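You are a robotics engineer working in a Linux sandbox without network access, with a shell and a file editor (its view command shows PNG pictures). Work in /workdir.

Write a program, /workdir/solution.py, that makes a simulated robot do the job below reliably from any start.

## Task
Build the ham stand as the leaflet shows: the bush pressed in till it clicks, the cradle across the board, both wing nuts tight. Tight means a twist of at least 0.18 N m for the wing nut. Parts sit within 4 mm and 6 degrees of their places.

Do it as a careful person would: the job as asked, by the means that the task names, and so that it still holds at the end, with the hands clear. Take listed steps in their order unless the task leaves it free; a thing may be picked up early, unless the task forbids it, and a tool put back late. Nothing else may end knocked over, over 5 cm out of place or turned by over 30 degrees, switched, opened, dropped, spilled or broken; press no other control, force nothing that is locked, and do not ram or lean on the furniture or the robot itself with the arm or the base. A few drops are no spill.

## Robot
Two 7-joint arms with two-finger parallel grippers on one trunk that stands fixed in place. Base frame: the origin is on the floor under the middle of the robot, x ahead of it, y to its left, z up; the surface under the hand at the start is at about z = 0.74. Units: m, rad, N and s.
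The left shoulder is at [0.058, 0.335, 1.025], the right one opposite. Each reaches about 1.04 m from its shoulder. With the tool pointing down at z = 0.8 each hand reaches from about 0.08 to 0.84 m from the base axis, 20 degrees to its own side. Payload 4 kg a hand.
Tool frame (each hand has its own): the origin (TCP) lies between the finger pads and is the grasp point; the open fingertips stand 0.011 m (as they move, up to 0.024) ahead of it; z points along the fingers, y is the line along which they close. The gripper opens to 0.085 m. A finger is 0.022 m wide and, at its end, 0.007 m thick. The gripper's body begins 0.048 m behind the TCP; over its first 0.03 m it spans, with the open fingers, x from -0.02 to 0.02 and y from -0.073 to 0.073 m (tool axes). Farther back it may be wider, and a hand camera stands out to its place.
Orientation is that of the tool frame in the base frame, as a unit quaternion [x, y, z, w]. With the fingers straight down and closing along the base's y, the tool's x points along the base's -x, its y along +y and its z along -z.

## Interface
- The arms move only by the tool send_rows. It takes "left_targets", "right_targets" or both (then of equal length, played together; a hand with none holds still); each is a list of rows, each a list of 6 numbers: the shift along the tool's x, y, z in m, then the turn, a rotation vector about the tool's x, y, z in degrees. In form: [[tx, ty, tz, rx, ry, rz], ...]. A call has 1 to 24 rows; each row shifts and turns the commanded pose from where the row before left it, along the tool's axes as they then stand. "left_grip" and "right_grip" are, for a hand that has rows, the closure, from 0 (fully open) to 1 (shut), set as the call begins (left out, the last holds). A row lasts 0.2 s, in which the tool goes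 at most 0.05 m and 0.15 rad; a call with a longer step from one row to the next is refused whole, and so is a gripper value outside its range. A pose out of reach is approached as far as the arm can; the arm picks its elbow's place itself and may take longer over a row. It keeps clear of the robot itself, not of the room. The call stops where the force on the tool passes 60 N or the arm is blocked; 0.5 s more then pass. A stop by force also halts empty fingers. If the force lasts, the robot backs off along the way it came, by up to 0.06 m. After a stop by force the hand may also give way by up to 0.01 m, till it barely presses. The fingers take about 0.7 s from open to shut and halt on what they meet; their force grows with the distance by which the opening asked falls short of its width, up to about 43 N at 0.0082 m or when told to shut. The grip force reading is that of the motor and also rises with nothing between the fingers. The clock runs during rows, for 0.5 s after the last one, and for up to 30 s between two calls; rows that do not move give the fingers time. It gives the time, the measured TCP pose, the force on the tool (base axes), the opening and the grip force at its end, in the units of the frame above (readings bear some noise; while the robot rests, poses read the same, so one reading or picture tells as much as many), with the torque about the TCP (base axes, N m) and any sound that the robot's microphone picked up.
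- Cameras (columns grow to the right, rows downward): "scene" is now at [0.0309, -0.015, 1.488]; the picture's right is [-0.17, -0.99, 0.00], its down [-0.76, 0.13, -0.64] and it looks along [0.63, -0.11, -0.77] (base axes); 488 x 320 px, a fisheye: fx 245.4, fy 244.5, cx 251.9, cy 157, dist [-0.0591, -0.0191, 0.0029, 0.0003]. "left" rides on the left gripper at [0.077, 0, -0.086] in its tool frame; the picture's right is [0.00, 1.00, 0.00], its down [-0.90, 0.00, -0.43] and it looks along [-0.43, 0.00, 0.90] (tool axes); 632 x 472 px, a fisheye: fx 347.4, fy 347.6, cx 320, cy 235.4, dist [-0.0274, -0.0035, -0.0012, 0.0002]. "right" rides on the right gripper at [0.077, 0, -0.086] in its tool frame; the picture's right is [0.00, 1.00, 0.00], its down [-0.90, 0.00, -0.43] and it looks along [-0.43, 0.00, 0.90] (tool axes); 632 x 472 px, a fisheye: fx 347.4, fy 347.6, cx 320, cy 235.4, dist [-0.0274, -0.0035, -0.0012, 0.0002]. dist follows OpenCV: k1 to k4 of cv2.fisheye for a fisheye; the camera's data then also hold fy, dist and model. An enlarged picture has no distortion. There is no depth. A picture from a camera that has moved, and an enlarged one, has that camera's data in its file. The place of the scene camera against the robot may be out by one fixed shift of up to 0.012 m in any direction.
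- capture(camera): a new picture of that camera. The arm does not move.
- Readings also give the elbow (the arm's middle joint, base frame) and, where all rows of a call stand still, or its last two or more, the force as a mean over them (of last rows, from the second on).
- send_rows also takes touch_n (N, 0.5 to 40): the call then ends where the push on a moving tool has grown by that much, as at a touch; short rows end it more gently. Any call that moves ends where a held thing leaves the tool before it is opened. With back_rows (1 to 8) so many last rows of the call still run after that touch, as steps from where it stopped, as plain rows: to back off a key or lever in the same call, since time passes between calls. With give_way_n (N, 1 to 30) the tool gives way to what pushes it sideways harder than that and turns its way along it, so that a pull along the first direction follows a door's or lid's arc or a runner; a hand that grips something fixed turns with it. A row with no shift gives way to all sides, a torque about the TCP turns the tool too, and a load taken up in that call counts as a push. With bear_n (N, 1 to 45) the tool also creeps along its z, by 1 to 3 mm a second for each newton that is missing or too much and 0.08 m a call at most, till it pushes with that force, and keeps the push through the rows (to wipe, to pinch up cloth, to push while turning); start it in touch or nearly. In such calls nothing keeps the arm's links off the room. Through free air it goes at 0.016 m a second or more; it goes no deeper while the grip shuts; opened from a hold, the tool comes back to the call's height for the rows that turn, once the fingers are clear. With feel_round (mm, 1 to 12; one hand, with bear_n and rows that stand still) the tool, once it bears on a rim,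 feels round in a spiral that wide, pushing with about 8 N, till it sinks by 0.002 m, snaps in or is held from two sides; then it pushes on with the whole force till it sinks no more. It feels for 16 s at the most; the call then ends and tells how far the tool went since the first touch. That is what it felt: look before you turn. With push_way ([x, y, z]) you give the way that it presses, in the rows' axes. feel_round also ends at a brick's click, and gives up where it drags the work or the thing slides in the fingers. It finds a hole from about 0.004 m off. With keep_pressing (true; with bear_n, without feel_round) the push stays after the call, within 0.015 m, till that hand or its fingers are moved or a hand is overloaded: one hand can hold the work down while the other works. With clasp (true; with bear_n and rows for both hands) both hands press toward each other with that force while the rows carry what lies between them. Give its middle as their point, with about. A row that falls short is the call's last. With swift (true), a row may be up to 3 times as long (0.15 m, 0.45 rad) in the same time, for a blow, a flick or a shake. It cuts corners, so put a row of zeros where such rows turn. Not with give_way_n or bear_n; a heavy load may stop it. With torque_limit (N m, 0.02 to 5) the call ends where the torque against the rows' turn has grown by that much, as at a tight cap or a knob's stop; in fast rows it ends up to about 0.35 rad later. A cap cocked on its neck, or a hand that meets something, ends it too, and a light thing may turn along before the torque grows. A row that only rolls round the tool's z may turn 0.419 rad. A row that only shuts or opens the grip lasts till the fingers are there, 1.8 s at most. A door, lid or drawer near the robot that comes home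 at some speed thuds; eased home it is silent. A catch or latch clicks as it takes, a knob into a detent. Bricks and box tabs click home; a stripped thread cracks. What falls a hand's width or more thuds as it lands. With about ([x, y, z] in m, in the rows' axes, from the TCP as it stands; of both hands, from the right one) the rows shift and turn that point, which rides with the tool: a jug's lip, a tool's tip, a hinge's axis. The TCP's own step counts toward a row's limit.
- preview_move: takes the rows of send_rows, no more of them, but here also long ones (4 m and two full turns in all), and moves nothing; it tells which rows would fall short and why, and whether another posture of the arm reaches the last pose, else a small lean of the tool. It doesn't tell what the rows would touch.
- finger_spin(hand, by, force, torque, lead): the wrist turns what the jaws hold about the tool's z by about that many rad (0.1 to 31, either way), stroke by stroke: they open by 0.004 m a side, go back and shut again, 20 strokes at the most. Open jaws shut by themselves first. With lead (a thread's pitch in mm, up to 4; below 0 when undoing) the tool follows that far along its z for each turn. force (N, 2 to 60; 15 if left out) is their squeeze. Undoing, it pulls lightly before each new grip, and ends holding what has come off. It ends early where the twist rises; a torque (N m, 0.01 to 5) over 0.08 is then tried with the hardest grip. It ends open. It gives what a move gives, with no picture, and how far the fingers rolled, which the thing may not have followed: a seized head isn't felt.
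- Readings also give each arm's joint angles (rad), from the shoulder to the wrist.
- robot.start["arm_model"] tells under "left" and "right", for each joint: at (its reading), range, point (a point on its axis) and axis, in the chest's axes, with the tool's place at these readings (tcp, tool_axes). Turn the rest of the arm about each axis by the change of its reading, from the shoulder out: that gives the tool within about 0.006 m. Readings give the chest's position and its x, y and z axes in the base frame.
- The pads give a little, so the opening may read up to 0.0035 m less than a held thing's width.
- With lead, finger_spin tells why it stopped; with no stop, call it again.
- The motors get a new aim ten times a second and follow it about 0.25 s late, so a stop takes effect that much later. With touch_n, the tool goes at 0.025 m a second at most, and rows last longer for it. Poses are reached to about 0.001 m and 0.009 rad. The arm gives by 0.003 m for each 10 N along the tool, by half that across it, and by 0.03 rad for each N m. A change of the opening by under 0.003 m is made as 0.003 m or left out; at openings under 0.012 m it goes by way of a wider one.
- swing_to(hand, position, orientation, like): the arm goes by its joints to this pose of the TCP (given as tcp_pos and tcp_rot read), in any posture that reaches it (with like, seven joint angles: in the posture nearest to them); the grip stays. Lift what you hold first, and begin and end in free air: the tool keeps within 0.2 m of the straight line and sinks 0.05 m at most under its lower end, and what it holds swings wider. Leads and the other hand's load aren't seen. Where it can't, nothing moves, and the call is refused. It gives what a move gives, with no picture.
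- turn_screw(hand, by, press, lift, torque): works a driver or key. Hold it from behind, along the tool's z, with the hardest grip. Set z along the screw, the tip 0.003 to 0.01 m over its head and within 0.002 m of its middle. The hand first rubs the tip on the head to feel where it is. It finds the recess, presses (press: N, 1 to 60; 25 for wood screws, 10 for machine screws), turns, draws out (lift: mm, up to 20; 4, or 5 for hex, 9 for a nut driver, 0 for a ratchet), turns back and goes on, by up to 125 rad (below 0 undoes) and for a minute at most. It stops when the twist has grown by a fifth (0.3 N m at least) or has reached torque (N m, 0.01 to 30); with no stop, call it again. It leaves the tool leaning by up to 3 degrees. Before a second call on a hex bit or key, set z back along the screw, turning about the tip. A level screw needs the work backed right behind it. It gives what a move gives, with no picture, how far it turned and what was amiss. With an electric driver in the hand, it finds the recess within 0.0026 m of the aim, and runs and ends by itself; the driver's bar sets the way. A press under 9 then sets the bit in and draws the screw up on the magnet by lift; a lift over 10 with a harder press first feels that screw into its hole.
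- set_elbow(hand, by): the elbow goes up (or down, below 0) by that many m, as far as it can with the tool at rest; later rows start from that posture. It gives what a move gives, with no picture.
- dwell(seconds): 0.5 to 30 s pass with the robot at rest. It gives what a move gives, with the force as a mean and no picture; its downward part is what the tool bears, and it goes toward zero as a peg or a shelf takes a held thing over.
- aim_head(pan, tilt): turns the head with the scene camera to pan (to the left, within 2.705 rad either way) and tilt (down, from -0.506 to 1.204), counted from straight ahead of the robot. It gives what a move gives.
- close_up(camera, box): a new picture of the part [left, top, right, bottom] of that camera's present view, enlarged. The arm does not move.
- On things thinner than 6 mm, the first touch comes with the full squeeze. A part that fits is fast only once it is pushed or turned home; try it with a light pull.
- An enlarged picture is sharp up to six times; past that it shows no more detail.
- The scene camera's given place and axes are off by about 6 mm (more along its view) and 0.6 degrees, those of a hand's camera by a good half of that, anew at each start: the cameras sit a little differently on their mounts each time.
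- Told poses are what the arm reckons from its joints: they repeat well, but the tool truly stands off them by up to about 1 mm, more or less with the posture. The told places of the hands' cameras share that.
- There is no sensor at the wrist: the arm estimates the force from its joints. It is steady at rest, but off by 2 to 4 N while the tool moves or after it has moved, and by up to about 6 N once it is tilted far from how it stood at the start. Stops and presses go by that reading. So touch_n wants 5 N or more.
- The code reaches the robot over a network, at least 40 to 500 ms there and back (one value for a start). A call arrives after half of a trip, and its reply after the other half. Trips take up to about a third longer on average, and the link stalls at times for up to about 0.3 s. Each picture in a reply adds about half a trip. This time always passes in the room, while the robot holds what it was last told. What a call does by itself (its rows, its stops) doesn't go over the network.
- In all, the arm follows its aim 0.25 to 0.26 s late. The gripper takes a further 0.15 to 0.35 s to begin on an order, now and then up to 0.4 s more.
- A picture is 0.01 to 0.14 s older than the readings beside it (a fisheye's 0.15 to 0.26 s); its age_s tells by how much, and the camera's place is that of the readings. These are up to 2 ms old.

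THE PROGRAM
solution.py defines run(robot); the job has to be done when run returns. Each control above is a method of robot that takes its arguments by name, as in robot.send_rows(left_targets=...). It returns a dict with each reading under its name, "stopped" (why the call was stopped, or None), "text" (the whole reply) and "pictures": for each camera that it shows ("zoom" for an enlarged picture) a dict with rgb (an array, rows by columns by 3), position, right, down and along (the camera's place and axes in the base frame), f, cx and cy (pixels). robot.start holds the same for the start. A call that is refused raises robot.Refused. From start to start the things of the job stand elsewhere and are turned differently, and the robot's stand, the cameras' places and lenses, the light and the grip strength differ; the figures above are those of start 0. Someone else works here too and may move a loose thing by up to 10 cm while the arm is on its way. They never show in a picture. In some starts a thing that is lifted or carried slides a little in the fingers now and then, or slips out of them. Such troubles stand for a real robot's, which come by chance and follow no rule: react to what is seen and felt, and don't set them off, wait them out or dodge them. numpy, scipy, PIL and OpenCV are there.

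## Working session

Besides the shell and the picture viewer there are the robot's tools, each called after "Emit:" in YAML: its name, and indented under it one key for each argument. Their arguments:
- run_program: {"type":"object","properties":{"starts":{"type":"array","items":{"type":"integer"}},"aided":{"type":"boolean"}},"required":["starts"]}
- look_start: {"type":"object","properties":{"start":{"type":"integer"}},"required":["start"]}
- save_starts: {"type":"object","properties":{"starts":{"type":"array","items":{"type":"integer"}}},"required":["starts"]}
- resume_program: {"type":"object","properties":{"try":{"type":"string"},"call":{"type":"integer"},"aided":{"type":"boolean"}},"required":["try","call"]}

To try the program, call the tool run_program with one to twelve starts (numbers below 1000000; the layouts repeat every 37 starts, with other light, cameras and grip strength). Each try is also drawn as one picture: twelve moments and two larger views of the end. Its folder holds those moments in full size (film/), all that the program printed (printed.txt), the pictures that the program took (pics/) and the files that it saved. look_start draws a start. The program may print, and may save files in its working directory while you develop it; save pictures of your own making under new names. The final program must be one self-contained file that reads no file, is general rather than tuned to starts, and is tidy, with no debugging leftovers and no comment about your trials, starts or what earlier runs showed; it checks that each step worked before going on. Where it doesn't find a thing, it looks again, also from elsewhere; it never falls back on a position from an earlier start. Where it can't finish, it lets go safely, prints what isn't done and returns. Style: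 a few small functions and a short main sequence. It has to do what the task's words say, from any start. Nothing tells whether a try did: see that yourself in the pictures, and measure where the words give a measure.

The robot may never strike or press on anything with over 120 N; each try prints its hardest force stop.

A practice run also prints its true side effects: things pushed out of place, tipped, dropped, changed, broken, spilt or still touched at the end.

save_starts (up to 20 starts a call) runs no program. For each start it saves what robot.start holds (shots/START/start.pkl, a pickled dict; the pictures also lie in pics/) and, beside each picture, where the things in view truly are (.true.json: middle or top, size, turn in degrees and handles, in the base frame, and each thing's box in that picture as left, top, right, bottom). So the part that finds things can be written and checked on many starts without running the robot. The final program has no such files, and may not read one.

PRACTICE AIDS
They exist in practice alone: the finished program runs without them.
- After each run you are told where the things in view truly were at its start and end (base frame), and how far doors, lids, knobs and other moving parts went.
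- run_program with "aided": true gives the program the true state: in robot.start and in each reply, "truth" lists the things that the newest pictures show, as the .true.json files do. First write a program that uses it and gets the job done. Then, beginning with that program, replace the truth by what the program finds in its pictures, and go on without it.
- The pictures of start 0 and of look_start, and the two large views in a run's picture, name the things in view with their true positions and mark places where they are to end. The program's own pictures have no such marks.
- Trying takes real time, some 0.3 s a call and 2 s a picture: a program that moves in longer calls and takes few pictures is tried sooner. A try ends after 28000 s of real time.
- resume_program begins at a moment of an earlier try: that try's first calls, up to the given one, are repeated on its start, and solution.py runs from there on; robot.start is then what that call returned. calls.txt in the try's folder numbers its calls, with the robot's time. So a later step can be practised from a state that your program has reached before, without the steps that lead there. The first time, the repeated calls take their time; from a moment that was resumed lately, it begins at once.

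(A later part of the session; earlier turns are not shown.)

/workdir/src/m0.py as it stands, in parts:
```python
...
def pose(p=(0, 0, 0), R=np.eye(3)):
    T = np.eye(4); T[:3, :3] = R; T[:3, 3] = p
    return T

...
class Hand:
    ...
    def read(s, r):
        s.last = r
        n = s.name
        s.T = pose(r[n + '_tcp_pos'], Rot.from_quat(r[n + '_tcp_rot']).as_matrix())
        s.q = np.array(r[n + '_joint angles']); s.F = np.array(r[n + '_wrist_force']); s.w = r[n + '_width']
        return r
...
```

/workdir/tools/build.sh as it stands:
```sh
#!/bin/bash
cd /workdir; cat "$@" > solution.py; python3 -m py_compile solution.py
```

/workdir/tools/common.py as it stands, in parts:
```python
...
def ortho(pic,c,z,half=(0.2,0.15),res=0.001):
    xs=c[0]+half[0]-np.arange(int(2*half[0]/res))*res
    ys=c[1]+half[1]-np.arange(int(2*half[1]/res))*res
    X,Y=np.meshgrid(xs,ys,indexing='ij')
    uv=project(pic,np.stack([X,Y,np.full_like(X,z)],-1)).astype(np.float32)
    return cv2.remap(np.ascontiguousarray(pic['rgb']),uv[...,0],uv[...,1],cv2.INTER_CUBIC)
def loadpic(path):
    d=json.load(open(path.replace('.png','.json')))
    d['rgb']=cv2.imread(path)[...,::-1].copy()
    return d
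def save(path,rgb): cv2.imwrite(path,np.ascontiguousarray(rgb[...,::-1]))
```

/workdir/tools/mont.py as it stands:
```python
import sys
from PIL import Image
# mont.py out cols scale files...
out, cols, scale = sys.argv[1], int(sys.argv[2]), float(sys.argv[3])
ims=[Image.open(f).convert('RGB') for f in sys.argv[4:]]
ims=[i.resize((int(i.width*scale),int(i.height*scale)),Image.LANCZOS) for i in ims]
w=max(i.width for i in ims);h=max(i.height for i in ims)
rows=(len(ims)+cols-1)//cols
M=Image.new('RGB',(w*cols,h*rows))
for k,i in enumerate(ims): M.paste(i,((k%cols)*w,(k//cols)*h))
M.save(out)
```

View /workdir/view/a.png

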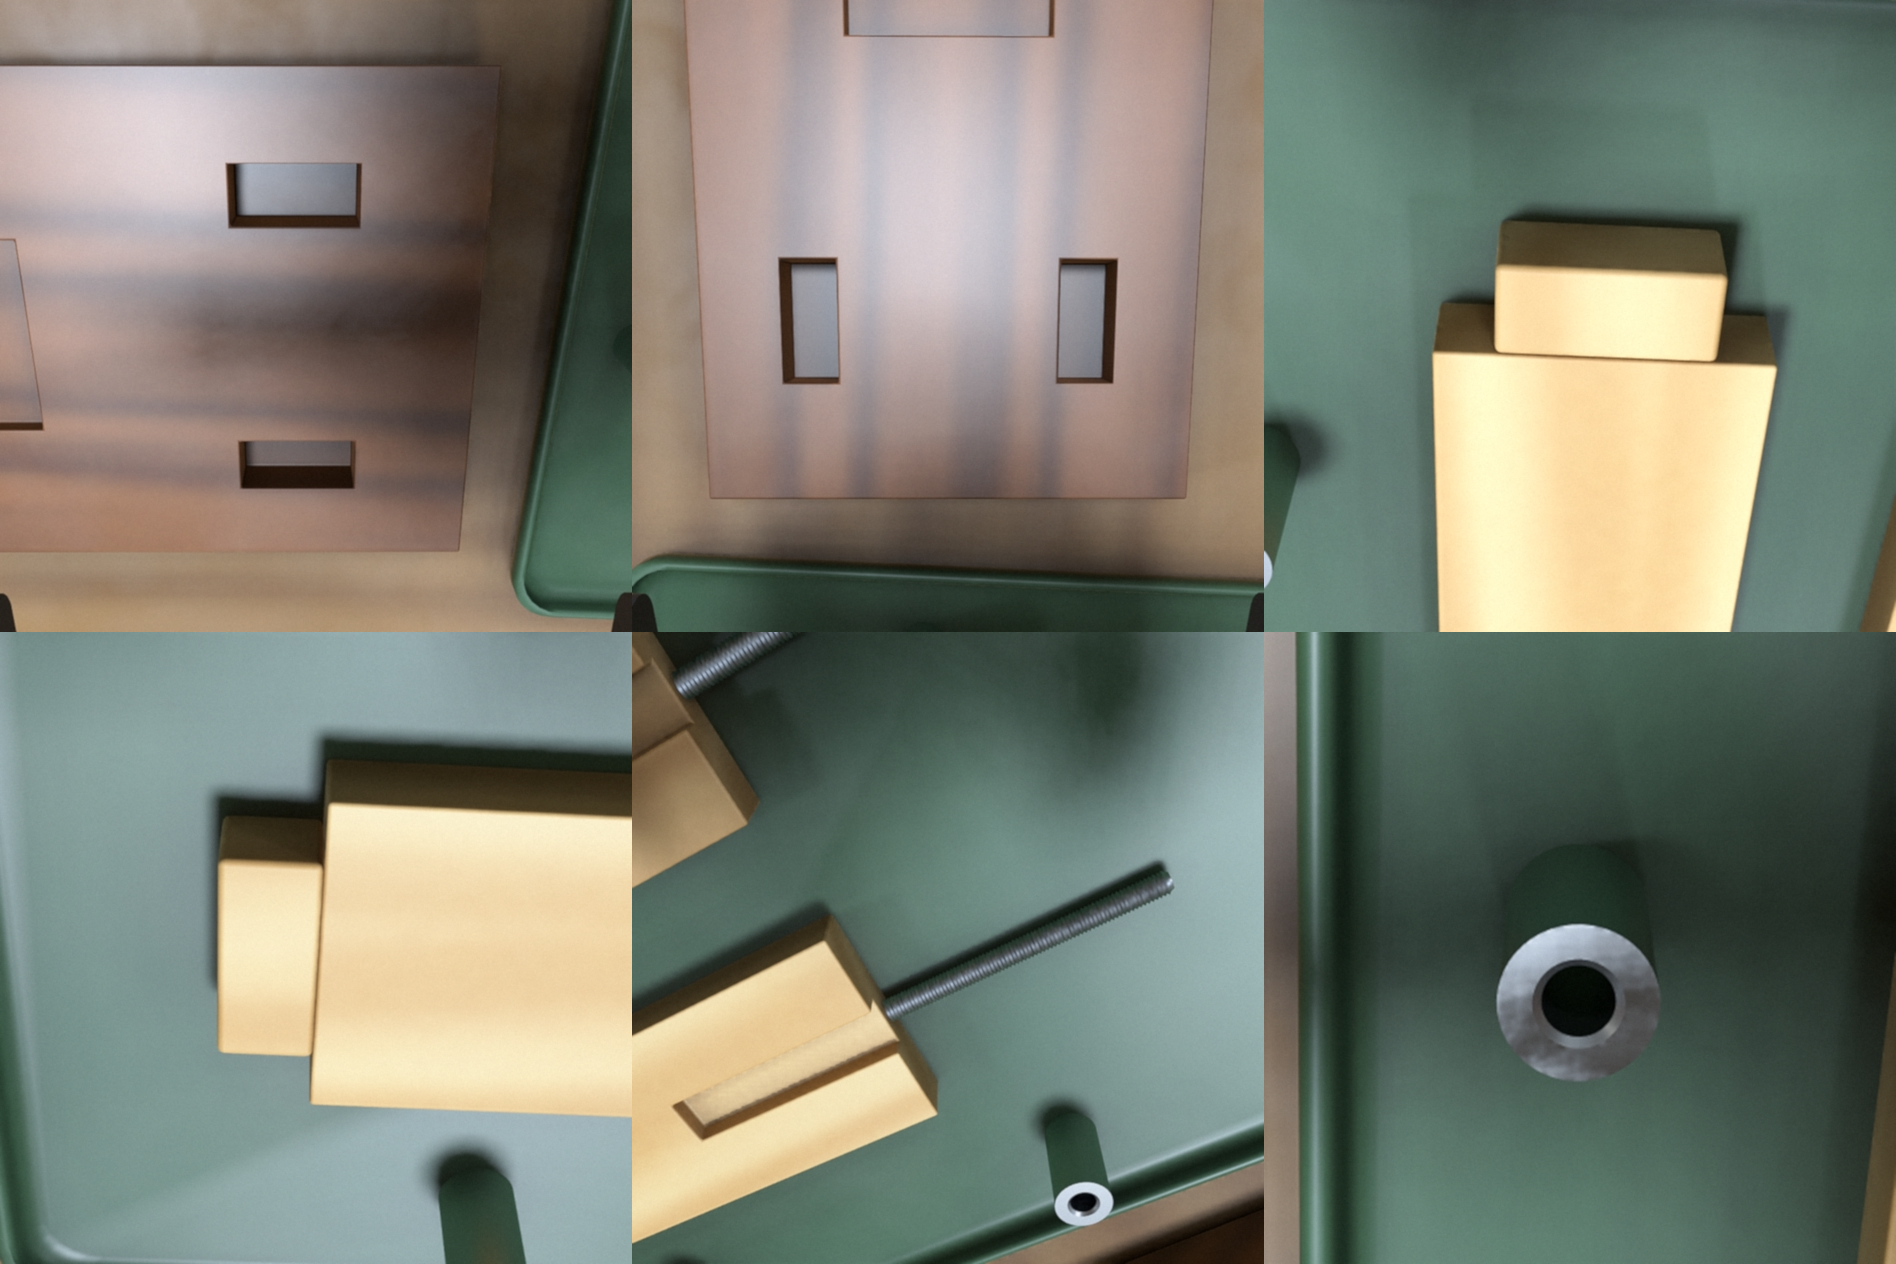

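View /workdir/view/b.png

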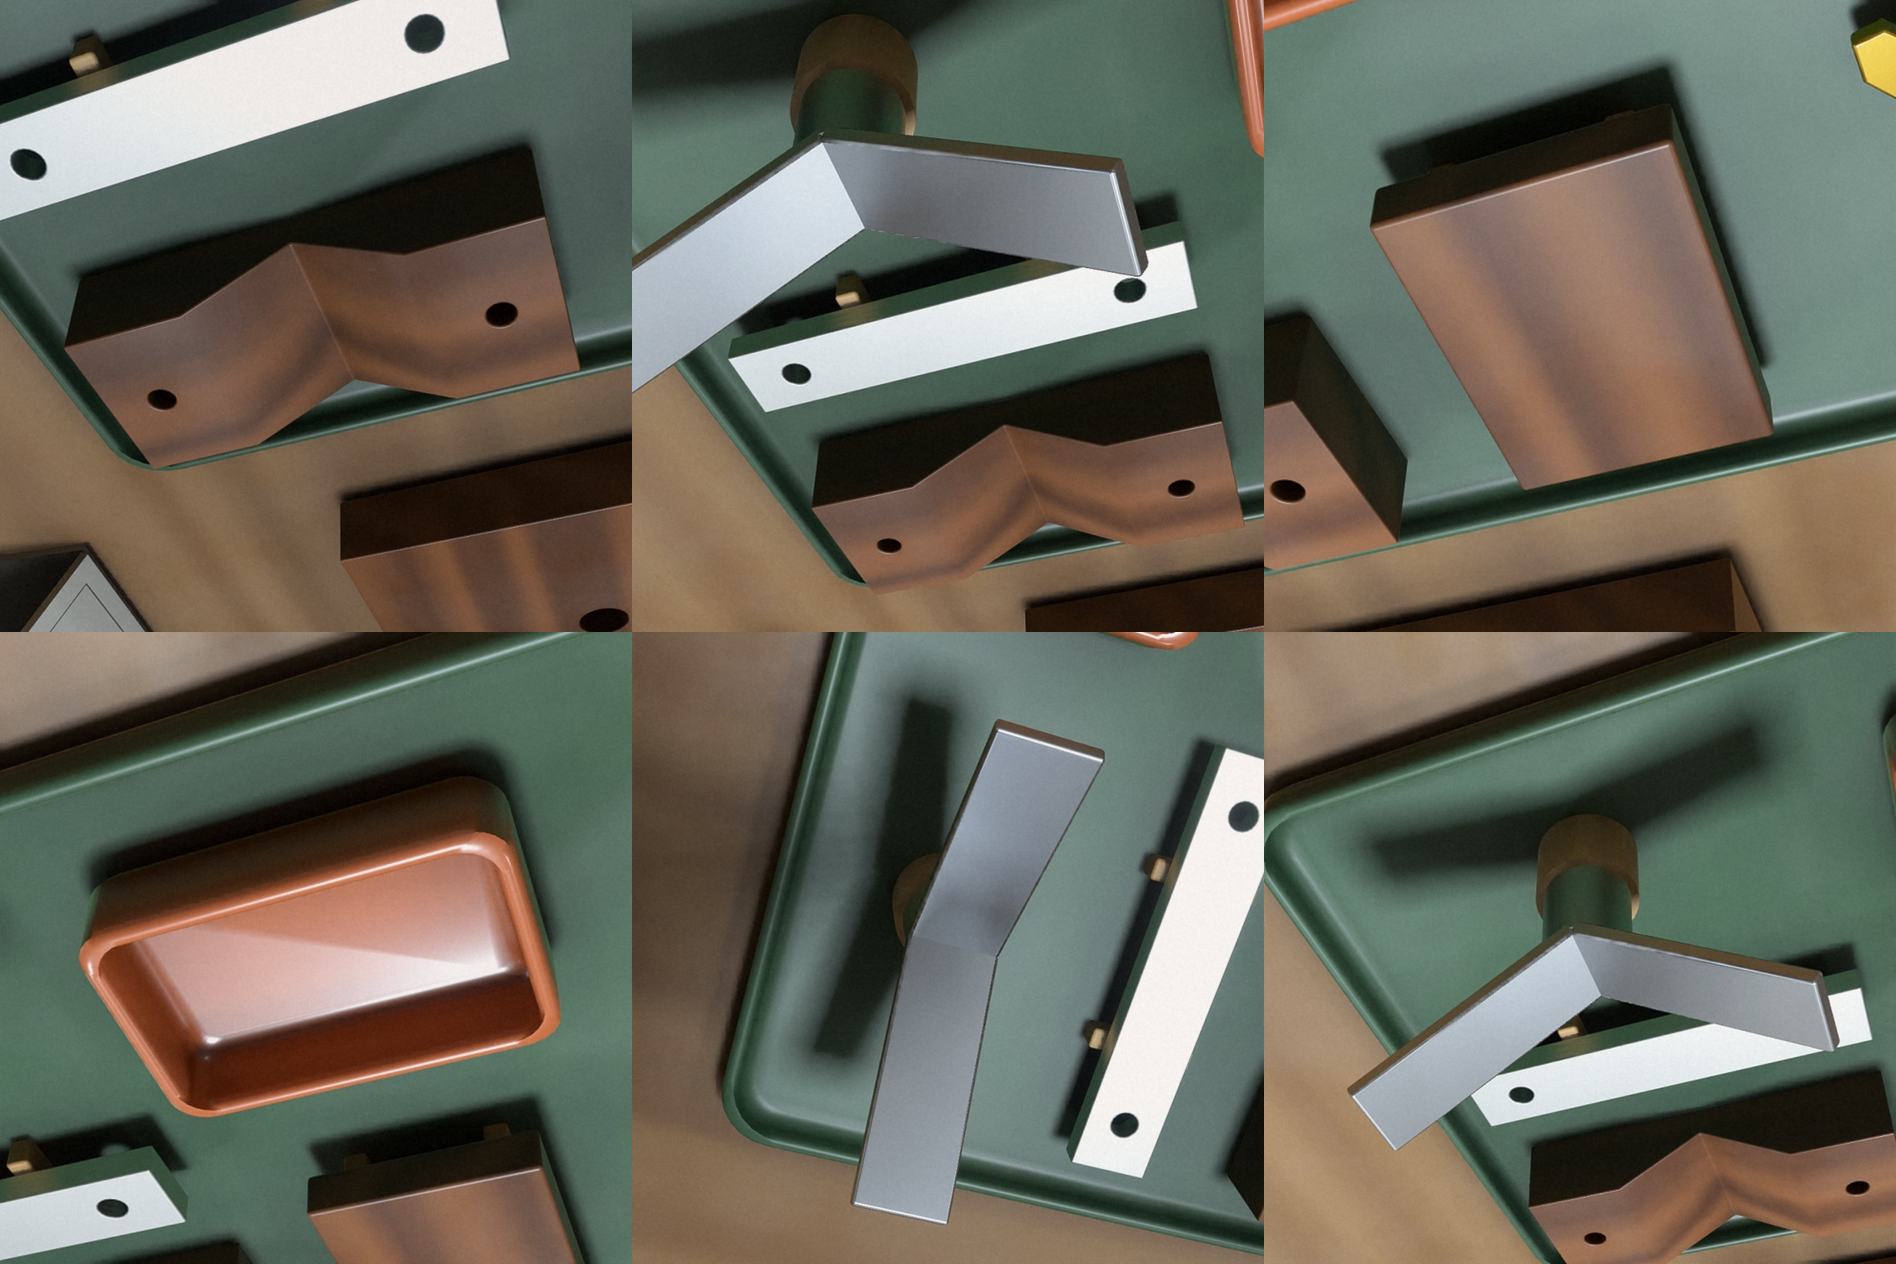

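View /workdir/view/c.png

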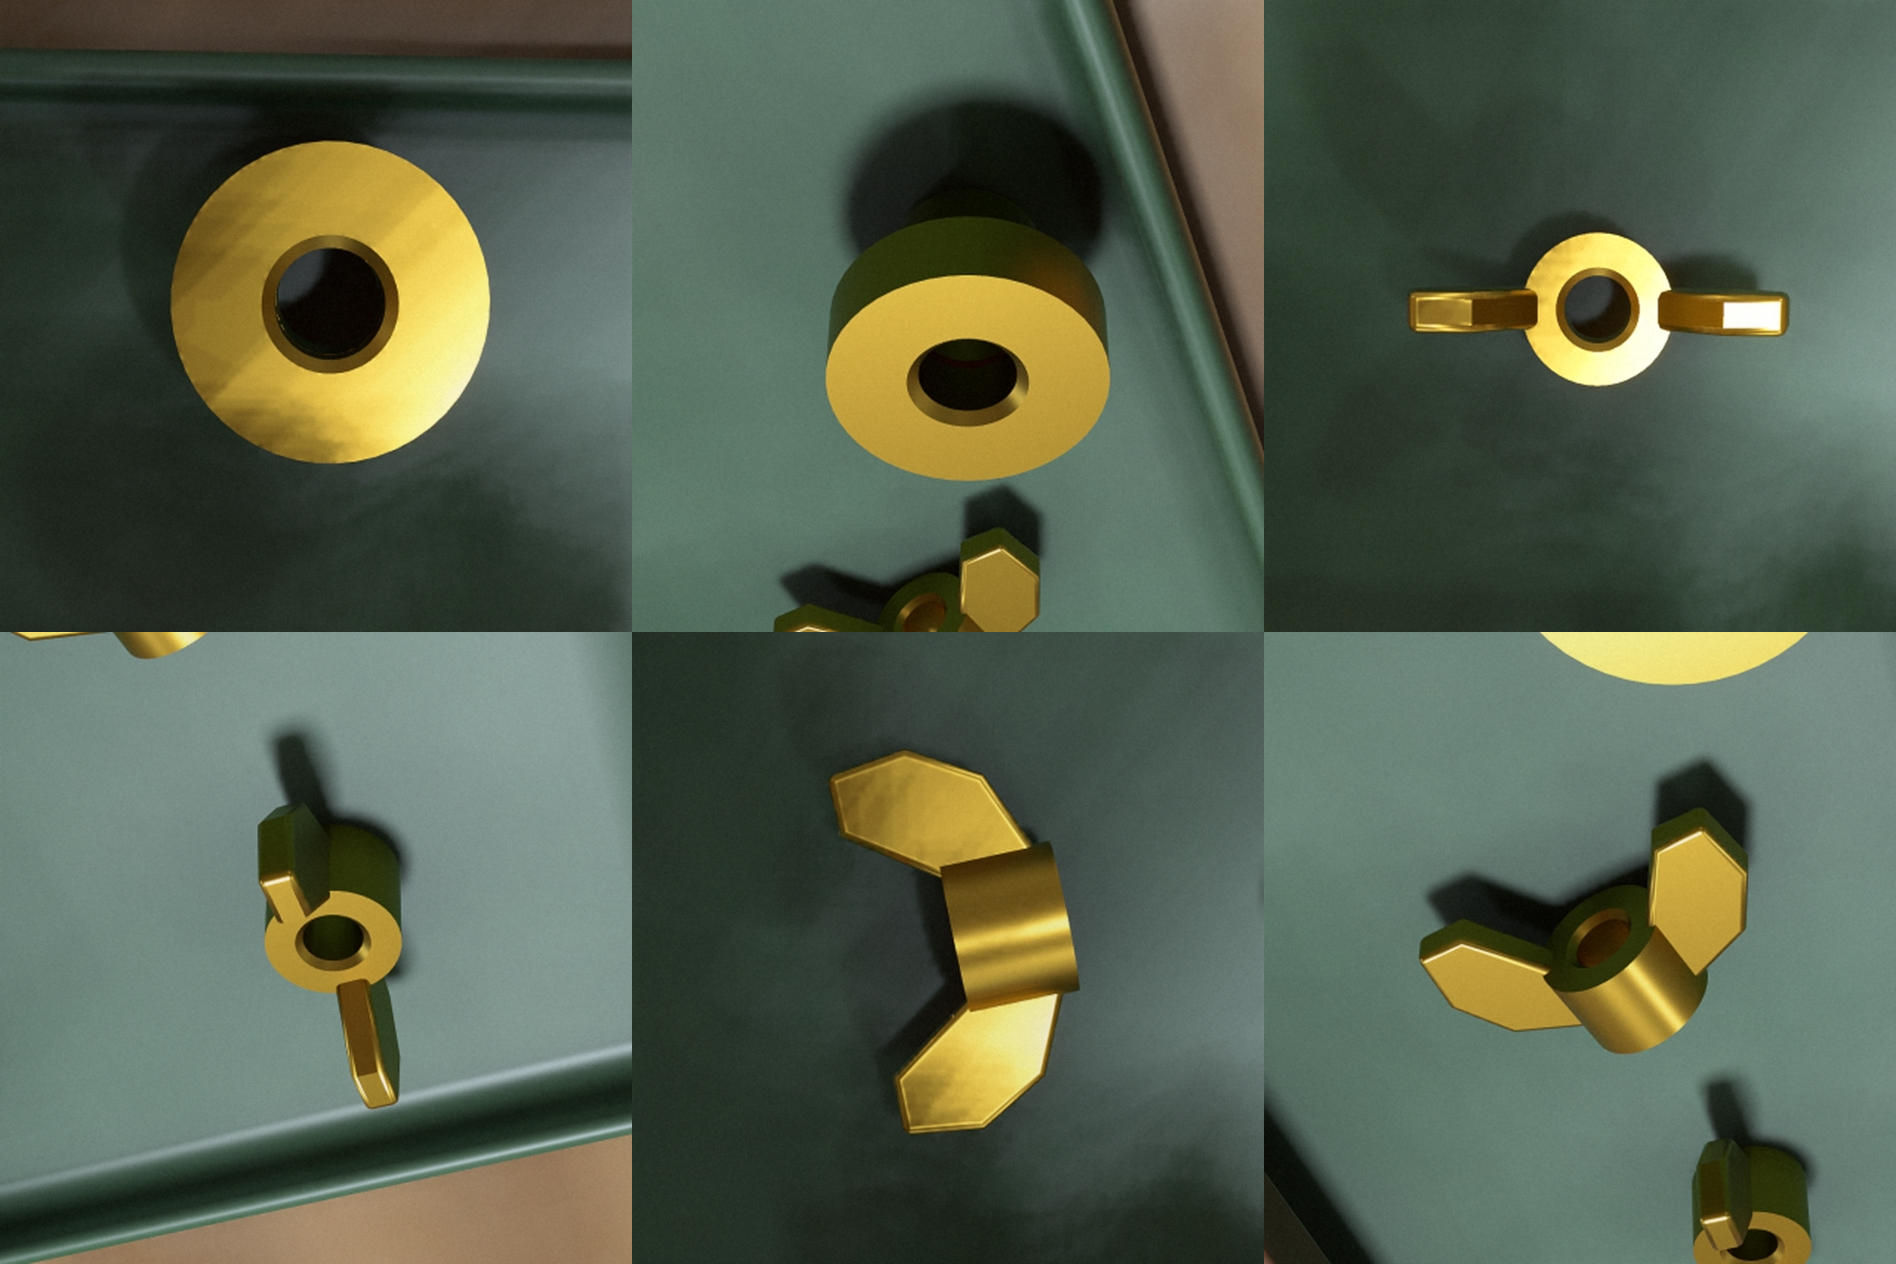

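```bash
cd /workdir
cat > /tmp/a.py <<'EOF'
import sys; sys.path.insert(0,'tools')
from common import *
P='runs/004_start3/pics/'
def grid(pic,c,z,half,res,step=0.01):
    im=ortho(pic,c,z,half,res).copy()
    for k in np.arange(-20,21):
        r=int(round((half[0]-k*step)/res)); q=int(round((half[1]-k*step)/res))
        if 0<=r<im.shape[0]: im[r,::3]=(0,255,255); cv2.putText(im,str(int(k*step*1000)),(0,r),0,0.35,(255,255,0),1)
        if 0<=q<im.shape[1]: im[::3,q]=(0,255,255); cv2.putText(im,str(int(k*step*1000)),(q,10),0,0.35,(255,255,0),1)
    return im
a=grid(loadpic(P+'005_zoom.png'),(0.675,0.14),0.767,(0.09,0.09),0.0003)
b=grid(loadpic(P+'016_zoom.png'),(0.622,0.332),0.76,(0.13,0.05),0.00043)[:600]
c=grid(loadpic(P+'009_zoom.png'),(0.675,0.02),0.767,(0.09,0.07),0.0003)
d=grid(loadpic(P+'033_zoom.png'),(0.675,-0.1),0.767,(0.09,0.08),0.0003)
save('view/a.png',np.hstack([a,b,c,d]))
EOF
python3 /tmp/a.py
```

```text
(no output)
```

View /workdir/view/a.png

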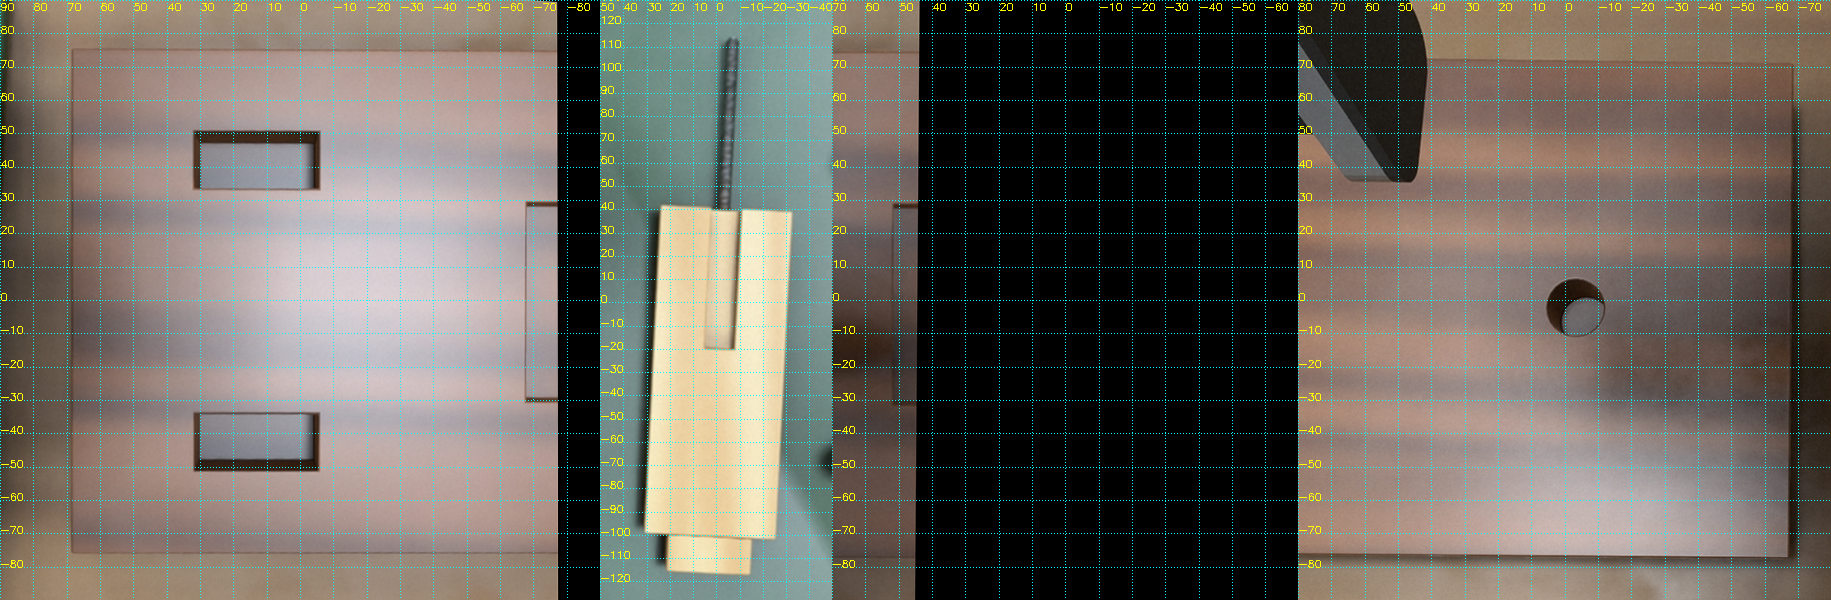

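```bash
cd /workdir; cat > src/a_geom.py <<'EOF'
"""Builds the ham stand of the leaflet with two arms.

Every part is a small solid model. The hand cameras find a part by matching the model's edges,
once before it is taken and again in the fingers, and each fit is felt and then looked at.
Lengths are metres, except in the part drawings, which are millimetres.
"""
from itertools import product

import cv2
import numpy as np
from scipy.spatial.transform import Rotation

MM = 0.001
UP = np.array([0.0, 0.0, 1.0])
inv, norm = np.linalg.inv, np.linalg.norm


# ---------------------------------------------------------------- poses

def shift(x=0.0, y=0.0, z=0.0):
    T = np.eye(4)
    T[:3, 3] = x, y, z
    return T


def turn(axis, degrees):
    """A rotation about 'x', 'y', 'z' or a vector."""
    axis = np.eye(3)["xyz".index(axis)] if isinstance(axis, str) else axis / norm(axis)
    return twist(np.r_[0, 0, 0, axis * np.radians(degrees)])


def twist(six):
    T = shift(*six[:3])
    T[:3, :3] = cv2.Rodrigues(np.array(six[3:], float))[0]
    return T


def untwist(T):
    return np.r_[T[:3, 3], Rotation.from_matrix(T[:3, :3]).as_rotvec()]


def carry(T, points):
    return np.asarray(points) @ T[:3, :3].T + T[:3, 3]


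def spot(T):
    return T[:3, 3]


def at(point, T):
    """The orientation of T at another point."""
    moved = T.copy()
    moved[:3, 3] = point
    return moved


def raised(T, height):
    return shift(z=height) @ T


def angle(a, b):
    return np.degrees(np.arccos(np.clip(a @ b / norm(a) / norm(b), -1, 1)))


def swivel(A, B):
    """The angle between two orientations, in degrees."""
    return np.degrees(np.arccos(np.clip((np.sum(A[:3, :3] * B[:3, :3]) - 1) / 2, -1, 1)))


def heading(vector):
    return np.degrees(np.arctan2(vector[1], vector[0]))


# ---------------------------------------------------------------- solids

class Prism:
    """A convex outline drawn out along an axis, added to a solid or cut from it."""

    def __init__(self, outline, low, high, axis="z", cut=False, taper=1.0):
        outline = np.array(outline, float)
        middle = outline.mean(0)
        order = {"z": [0, 1, 2], "x": [2, 0, 1], "y": [0, 2, 1]}[axis]
        ends = [(outline, low), (middle + (outline - middle) * taper, high)]
        self.rings = [np.c_[ring, np.full(len(ring), level)][:, order] * MM for ring, level in ends]
        a, b = self.rings
        along = np.eye(3)["xyz".index(axis)]
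        normals = np.vstack([np.cross(np.roll(a, -1, 0) - a, b - a), along, along])
        anchors = np.vstack([a, a[0], b[0]])
        outward = np.sign(np.sum(normals * (anchors - np.vstack([a, b]).mean(0)), 1))
        self.normals = normals * (outward / norm(normals, axis=1))[:, None]
        self.offsets = np.sum(self.normals * anchors, 1)
        self.bounds = np.vstack([a, b]).min(0), np.vstack([a, b]).max(0)
        self.cut = cut

    def holds(self, points):
        near = np.all((points >= self.bounds[0]) & (points <= self.bounds[1]), 1)
        near[near] = np.all(points[near] @ self.normals.T <= self.offsets, 1)
        return near

    def lines(self):
        """Each edge as its two ends and, where it only is a facet of a round face, that face's normal."""
        a, b = self.rings
        for i in range(len(a)):
            yield a[i - 1], a[i], np.zeros(3)
            yield b[i - 1], b[i], np.zeros(3)
            before, after = self.normals[(i - 1) % len(a)], self.normals[i]
            yield a[i], b[i], (before + after) / 2 if angle(before, after) < 20 else np.zeros(3)


def box(x, y, low, high, middle=(0, 0), corner=0, **more):
    arc = np.radians(np.linspace(0, 90, 7) if corner else [45])
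    outline = [(middle[0] + sx * (x / 2 - corner) + corner * np.cos(a + k * np.pi / 2),
                middle[1] + sy * (y / 2 - corner) + corner * np.sin(a + k * np.pi / 2))
               for k, (sx, sy) in enumerate([(1, 1), (-1, 1), (-1, -1), (1, -1)]) for a in arc]
    return Prism(outline, low, high, **more)


def rod(diameter, low, high, middle=(0, 0), **more):
    a = np.radians(np.arange(0, 360, 12))
    return Prism(np.c_[np.cos(a), np.sin(a)] * diameter / 2 + middle, low, high, **more)


def bore(diameter, mouth, low, high):
    """A hole with both mouths chamfered."""
    depth = (mouth - diameter) / 2
    return [rod(diameter, low - 1, high + 1, cut=True),
            rod(mouth, high + 0.01, high - depth, cut=True, taper=diameter / mouth),
            rod(mouth, low - 0.01, low + depth, cut=True, taper=diameter / mouth)]


def mirrored(outline):
    return [outline, [(-a, b) for a, b in outline]]


class Solid:
    """Prisms joined and cut in their order, with points strewn along the edges that result."""

    def __init__(self, prisms, spacing):
        self.prisms = prisms
        rows = []
        for prism in prisms:
            for a, b, normal in prism.lines():
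                count = max(1, round(norm(b - a) / (spacing * MM)))
                rows += [(a + (b - a) * (i + 0.5) / count, (b - a) / norm(b - a), normal) for i in range(count)]
        points, tangents, normals = (np.array(column) for column in zip(*rows))
        u = np.cross(tangents, [0.31, 0.53, 0.79])
        u /= norm(u, axis=1)[:, None]
        ring = np.radians(np.arange(3, 360, 10))[:, None, None]
        around = points + 0.1 * MM * (np.cos(ring) * u + np.sin(ring) * np.cross(tangents, u))
        filled = self.holds(around).sum(0)
        on_skin = (filled > 2) & (filled < 34)
        keep = on_skin & (normals.any(1) | (np.abs(filled - 18) > 1))
        self.points, self.tangents, self.normals = points[keep], tangents[keep], normals[keep]
        self.low, self.high = self.points.min(0), self.points.max(0)
        self.middle, self.size = (self.low + self.high) / 2, norm(self.high - self.low)

    def holds(self, points):
        flat = points.reshape(-1, 3)
        inside = np.zeros(len(flat), bool)
        for prism in self.prisms:
            inside[prism.holds(flat)] = not prism.cut
        return inside.reshape(points.shape[:-1])

    def hides(self, points, eye):
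        """Which points the solid hides from the eye, all in its own frame."""
        way = (eye - points) / norm(eye - points, axis=1)[:, None]
        steps = np.r_[0.5, 1.2, np.arange(2, 30, 2.0), np.arange(30, 130, 4.0)] * MM
        return self.holds(points + 0.05 * MM * way + steps[:, None, None] * way).any(0)

    def seen_from(self, eye):
        """The points and tangents of the edges and outlines that show from the eye, in its own frame."""
        way = (eye - self.points) / norm(eye - self.points, axis=1)[:, None]
        across = norm(np.cross(way, self.tangents), axis=1)
        keep = (np.abs(np.sum(way * self.normals, 1)) <= 0.105 * across) & (across > 0.3)
        keep[keep] = ~self.hides(self.points[keep] + 0.15 * MM * self.normals[keep], eye)
        return self.points[keep], self.tangents[keep]
EOF
cat > src/c_fit.py <<'EOF'


# ---------------------------------------------------------------- pictures

def camera_pose(picture):
    T = shift(*picture["position"])
    u, _, v = np.linalg.svd(np.array([picture[k] for k in ("right", "down", "along")]).T)
    T[:3, :3] = u @ v
    return T


class View:
    """An enlarged picture, with the pose of its camera and the solids that may stand in the way."""

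    def __init__(self, picture, correction=np.eye(4), blockers=()):
        self.rgb, self.f = picture["rgb"], picture["f"]
        self.centre = np.array([picture["cx"], picture["cy"]])
        self.told = camera_pose(picture)
        self.pose = self.told @ correction
        self.blockers = list(blockers)
        self.tone = cv2.GaussianBlur(np.sqrt(self.rgb.astype(np.float32) + 8), (0, 0), 1.0)

    def pixels(self, points):
        local = carry(inv(self.pose), points)
        return self.f * local[..., :2] / np.maximum(local[..., 2:], 0.01) + self.centre

    def shows(self, pixels, margin=3):
        return np.all((pixels > margin) & (pixels < np.array(self.rgb.shape[1::-1]) - 1 - margin), -1)

    def sample(self, image, pixels):
        pixels = pixels.astype(np.float32)
        return cv2.remap(image, pixels[..., 0], pixels[..., 1], cv2.INTER_LINEAR, borderMode=cv2.BORDER_REPLICATE)

    def scale(self, point):
        """Pixels to the metre at a point."""
        return self.f / max(carry(inv(self.pose), point)[2], 0.01)


class Edges:
    """The edges of a solid that a view should show, and the picture's contrast across each."""

    def __init__(self, view, solid, T, reach):
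        eye = spot(view.pose)
        points, tangents = solid.seen_from(carry(inv(T), eye))
        keep = view.shows(view.pixels(carry(T, points)))
        for blocker, place in view.blockers:
            keep[keep] = ~blocker.hides(carry(inv(place) @ T, points[keep]), carry(inv(place), eye))
        self.view, self.points = view, points[keep]
        self.scale = view.scale(carry(T, solid.middle))
        self.origin = view.pixels(carry(T, self.points))
        along = view.pixels(carry(T, self.points + tangents[keep] * MM)) - self.origin
        along /= norm(along, axis=1)[:, None] + 1e-9
        self.across = np.c_[-along[:, 1], along[:, 0]]
        span = int(reach * self.scale) + 4
        self.steps = np.arange(-span, span + 1.0)
        self.contrast = self.profile(along) if len(self.points) else np.zeros((0, len(self.steps)))

    def profile(self, along):
        grid = self.origin[:, None] + self.across[:, None] * self.steps[:, None]
        tone = sum(self.view.sample(self.view.tone, grid + k * along[:, None]) for k in (-2, 0, 2)) / 3
        slope = norm(np.gradient(tone, axis=1), axis=2)
        crisp = np.maximum(slope - cv2.blur(slope, (11, 1)), 0)
        return crisp / (crisp + 0.25)

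    def offsets(self, T):
        return np.sum((self.view.pixels(carry(T, self.points)) - self.origin) * self.across, 1)

    def pulls(self, T, width):
        """How far each edge wants to go (m), how surely, and how a shift and turn of T would move it."""
        gaps = self.steps - self.offsets(T)[:, None]
        weight = self.contrast ** 3 * np.exp(-0.5 * (gaps / max(width * self.scale, 1.3)) ** 2)
        total = weight.sum(1) + 1e-9
        world = carry(T, self.points)
        local = carry(inv(self.view.pose), world)
        slope = np.c_[self.across, -np.sum(self.across * local[:, :2], 1) / local[:, 2]] / local[:, 2:]
        slope = slope @ self.view.pose[:3, :3].T * self.view.f / self.scale
        return ((weight * gaps).sum(1) / total / self.scale, total / (total + 0.1),
                np.c_[slope, np.cross(world - spot(T), slope)])

    def found(self, T, width=0.3 * MM):
        """For each edge, how clearly the picture has it where T puts it (0 to 1)."""
        near = np.abs(self.steps - self.offsets(T)[:, None]) <= max(width * self.scale, 1.0)
        return np.minimum((self.contrast * near).max(1, initial=0) * 2, 1)


def freedom(mm, degrees, axes=np.eye(4)):
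    """The stiffness that ties a fit to its first guess, from its play along and about the given axes."""
    play = np.r_[np.broadcast_to(mm, 3) * MM, np.radians(np.broadcast_to(degrees, 3))]
    both = np.kron(np.eye(2), axes[:3, :3])
    return both @ np.diag(play ** -2.0) @ both.T


def nudged(T, six):
    return at(spot(T) + six[:3], twist(six) @ T)


def fit(views, solid, guess, tie, reach=3 * MM, start=None):
    """Slides the solid till its edges lie on the pictures' edges; gives its pose, the match and the stiffness."""
    T = guess if start is None else start
    for widths in (np.geomspace(reach / 1.5, reach / 4, 8), np.geomspace(reach / 4, 0.15 * MM, 8)):
        edges = [Edges(view, solid, T, 2 * widths[0]) for view in views]
        for width in widths:
            off = np.r_[spot(T) - spot(guess), untwist(T @ inv(guess))[3:]]
            stiffness, force = np.zeros((6, 6)), -tie @ off
            for e in edges:
                gap, sure, lever = e.pulls(T, width)
                weight = sure * 40 / max(len(gap), 40) / max(width / 2, 0.15 * MM) ** 2
                stiffness += lever.T @ (lever * weight[:, None])
                force += lever.T @ (weight * gap)
            T = nudged(T, np.linalg.solve(stiffness + tie, force))
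    found = np.concatenate([e.found(T) for e in edges])
    return T, found.sum() / max(len(found), 25), stiffness
EOF
cat > tools/geo.py <<'EOF'
import sys; sys.path.insert(0,'/workdir/tools')
from common import loadpic, save, load
exec(open('/workdir/src/a_geom.py').read()); exec(open('/workdir/src/c_fit.py').read())
def overlay(view, solid, T, im=None, k=1):
    im=view.rgb.copy() if im is None else im
    e=Edges(view,solid,T,MM); f=e.found(T)
    for p,g in zip(e.origin,f):
        cv2.circle(im,(int(p[0]*16),int(p[1]*16)),16*k,(0,255,0) if g>.6 else (255,0,0),-1,cv2.LINE_AA,4)
    return im
def sheet(path,ims,cols=3,scale=1):
    h=max(i.shape[0] for i in ims); w=max(i.shape[1] for i in ims)
    M=np.zeros((h*((len(ims)+cols-1)//cols),w*cols,3),np.uint8)
    for k,i in enumerate(ims): M[k//cols*h:k//cols*h+i.shape[0],k%cols*w:k%cols*w+i.shape[1]]=i
    save(path,cv2.resize(M,None,fx=scale,fy=scale,interpolation=cv2.INTER_AREA))
def shape_fit(make,params,views,poses,tie,fixed=(),rounds=4,reach=2*MM):
    """joint Gauss-Newton over shape parameters, each view with its own pose"""
    params=dict(params); poses=list(poses); guess=list(poses)
    names=[k for k in params if k not in fixed]
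    for it in range(rounds):
        S=make(**params)
        res=[fit([v],S,g,tie,reach if it==0 else 1*MM,start=T) for v,T,g in zip(views,poses,guess)]
        poses=[r[0] for r in res]
        from scipy.spatial import cKDTree
        alt=[make(**{**params,k:params[k]+0.04}) for k in names]
        A=np.eye(len(names))/ (2.0)**2; b=np.zeros(len(names))
        for v,T,g in zip(views,poses,guess):
            e=Edges(v,S,T,3*MM); gap,sure,lever=e.pulls(T,max(reach/2*0.55**it,0.2*MM))
            idx=cKDTree(S.points).query(e.points)[1]
            cols=[]
            for a in alt:
                d,j=cKDTree(np.c_[a.points,np.abs(a.tangents)*3*MM]).query(np.c_[e.points,np.abs(S.tangents[idx])*3*MM])
                dp=a.points[j]-e.points; t=S.tangents[idx]; dp-=t*np.sum(dp*t,1)[:,None]
                dp[norm(dp,axis=1)>0.1*MM]=0
                cols.append(np.sum((dp@T[:3,:3].T)*lever[:,:3],1)/0.04)
            Js=np.array(cols).T; w=sure*40/max(len(gap),40)/(0.15*MM)**2
            Hpp=lever.T@(lever*w[:,None])+tie; Hps=lever.T@(Js*w[:,None]); Hss=Js.T@(Js*w[:,None])
            off=np.r_[spot(T)-spot(g),untwist(T@inv(g))[3:]]
            bp=lever.T@(w*gap)-tie@off; bs=Js.T@(w*gap)
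            A+=Hss-Hps.T@np.linalg.solve(Hpp,Hps); b+=bs-Hps.T@np.linalg.solve(Hpp,bp)
        d=np.linalg.solve(A,b); sd=np.sqrt(np.diag(inv(A)))
        for k,x in zip(names,d): params[k]+=x
    print({k:'%.2f±%.2f'%(params[k],s) for k,s in zip(names,sd)})
    S=make(**params)
    res=[fit([v],S,g,tie,1*MM,start=T) for v,T,g in zip(views,poses,guess)]
    for r,g in zip(res,guess): print('   match %.2f'%r[1],'d',np.round((spot(r[0])-spot(g))*1000,1),np.round(np.degrees(untwist(r[0]@inv(g))[3:]),2))
    return [overlay(v,S,r[0]) for v,r in zip(views,res)]
EOF
cat > /tmp/a.py <<'EOF'
exec(open('/workdir/tools/geo.py').read())
P='runs/004_start3/pics/%03d_zoom.png'
V=lambda *n:[View(loadpic(P%k)) for k in n]
def board(mx,my,ml,mw,md,rl,rw,rd,ry,hy,hd,hh):
    return Solid([box(150,380,-26,0),box(rw,rl,-rd,1,(0,ry),cut=True),rod(hd,-hh,1,(0,hy),cut=True)]+[box(mw,ml,-md,1,(s*mx,my),cut=True) for s in (1,-1)],4)
v=V(2,5,9,11,14,33)
ims=shape_fit(board,dict(mx=42,my=135,ml=37.6,mw=17.6,md=17,rl=89,rw=59,rd=4,ry=0,hy=-125,hd=17,hh=14),v,[shift(.675,.02,.767)]*6,freedom(3,.5),reach=5*MM,rounds=6)
sheet('view/a.png',ims,3,.8)
EOF
time python3 /tmp/a.py
```

```text
{'mx': '42.02±0.05', 'my': '133.90±0.06', 'ml': '38.50±0.11', 'mw': '17.02±0.16', 'md': '17.17±0.33', 'rl': '89.64±0.25', 'rw': '61.71±0.51', 'rd': '5.42±0.61', 'ry': '3.73±0.22', 'hy': '-124.74±0.17', 'hd': '14.65±0.43', 'hh': '13.36±0.57'}
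   match 0.80 d [-0.9 -2.2  2.5] [-0.23 -0.41  0.02]
   match 0.95 d [-0.4 -2.  -1.4] [ 0.91 -0.24  0.05]
   match 0.92 d [-1.9 -2.1  2.6] [-0.51 -0.21 -0.19]
   match 0.87 d [-0.7  5.2  3.1] [-0.53  1.13 -0.45]
   match 0.69 d [-0.7  3.8  8.9] [ 0.35  3.71 -0.07]
   match 0.86 d [-0.5  2.3 -5.1] [-0.5  -0.83 -0.43]
real	0m2.623s
user	0m2.600s
sys	0m0.124s
```

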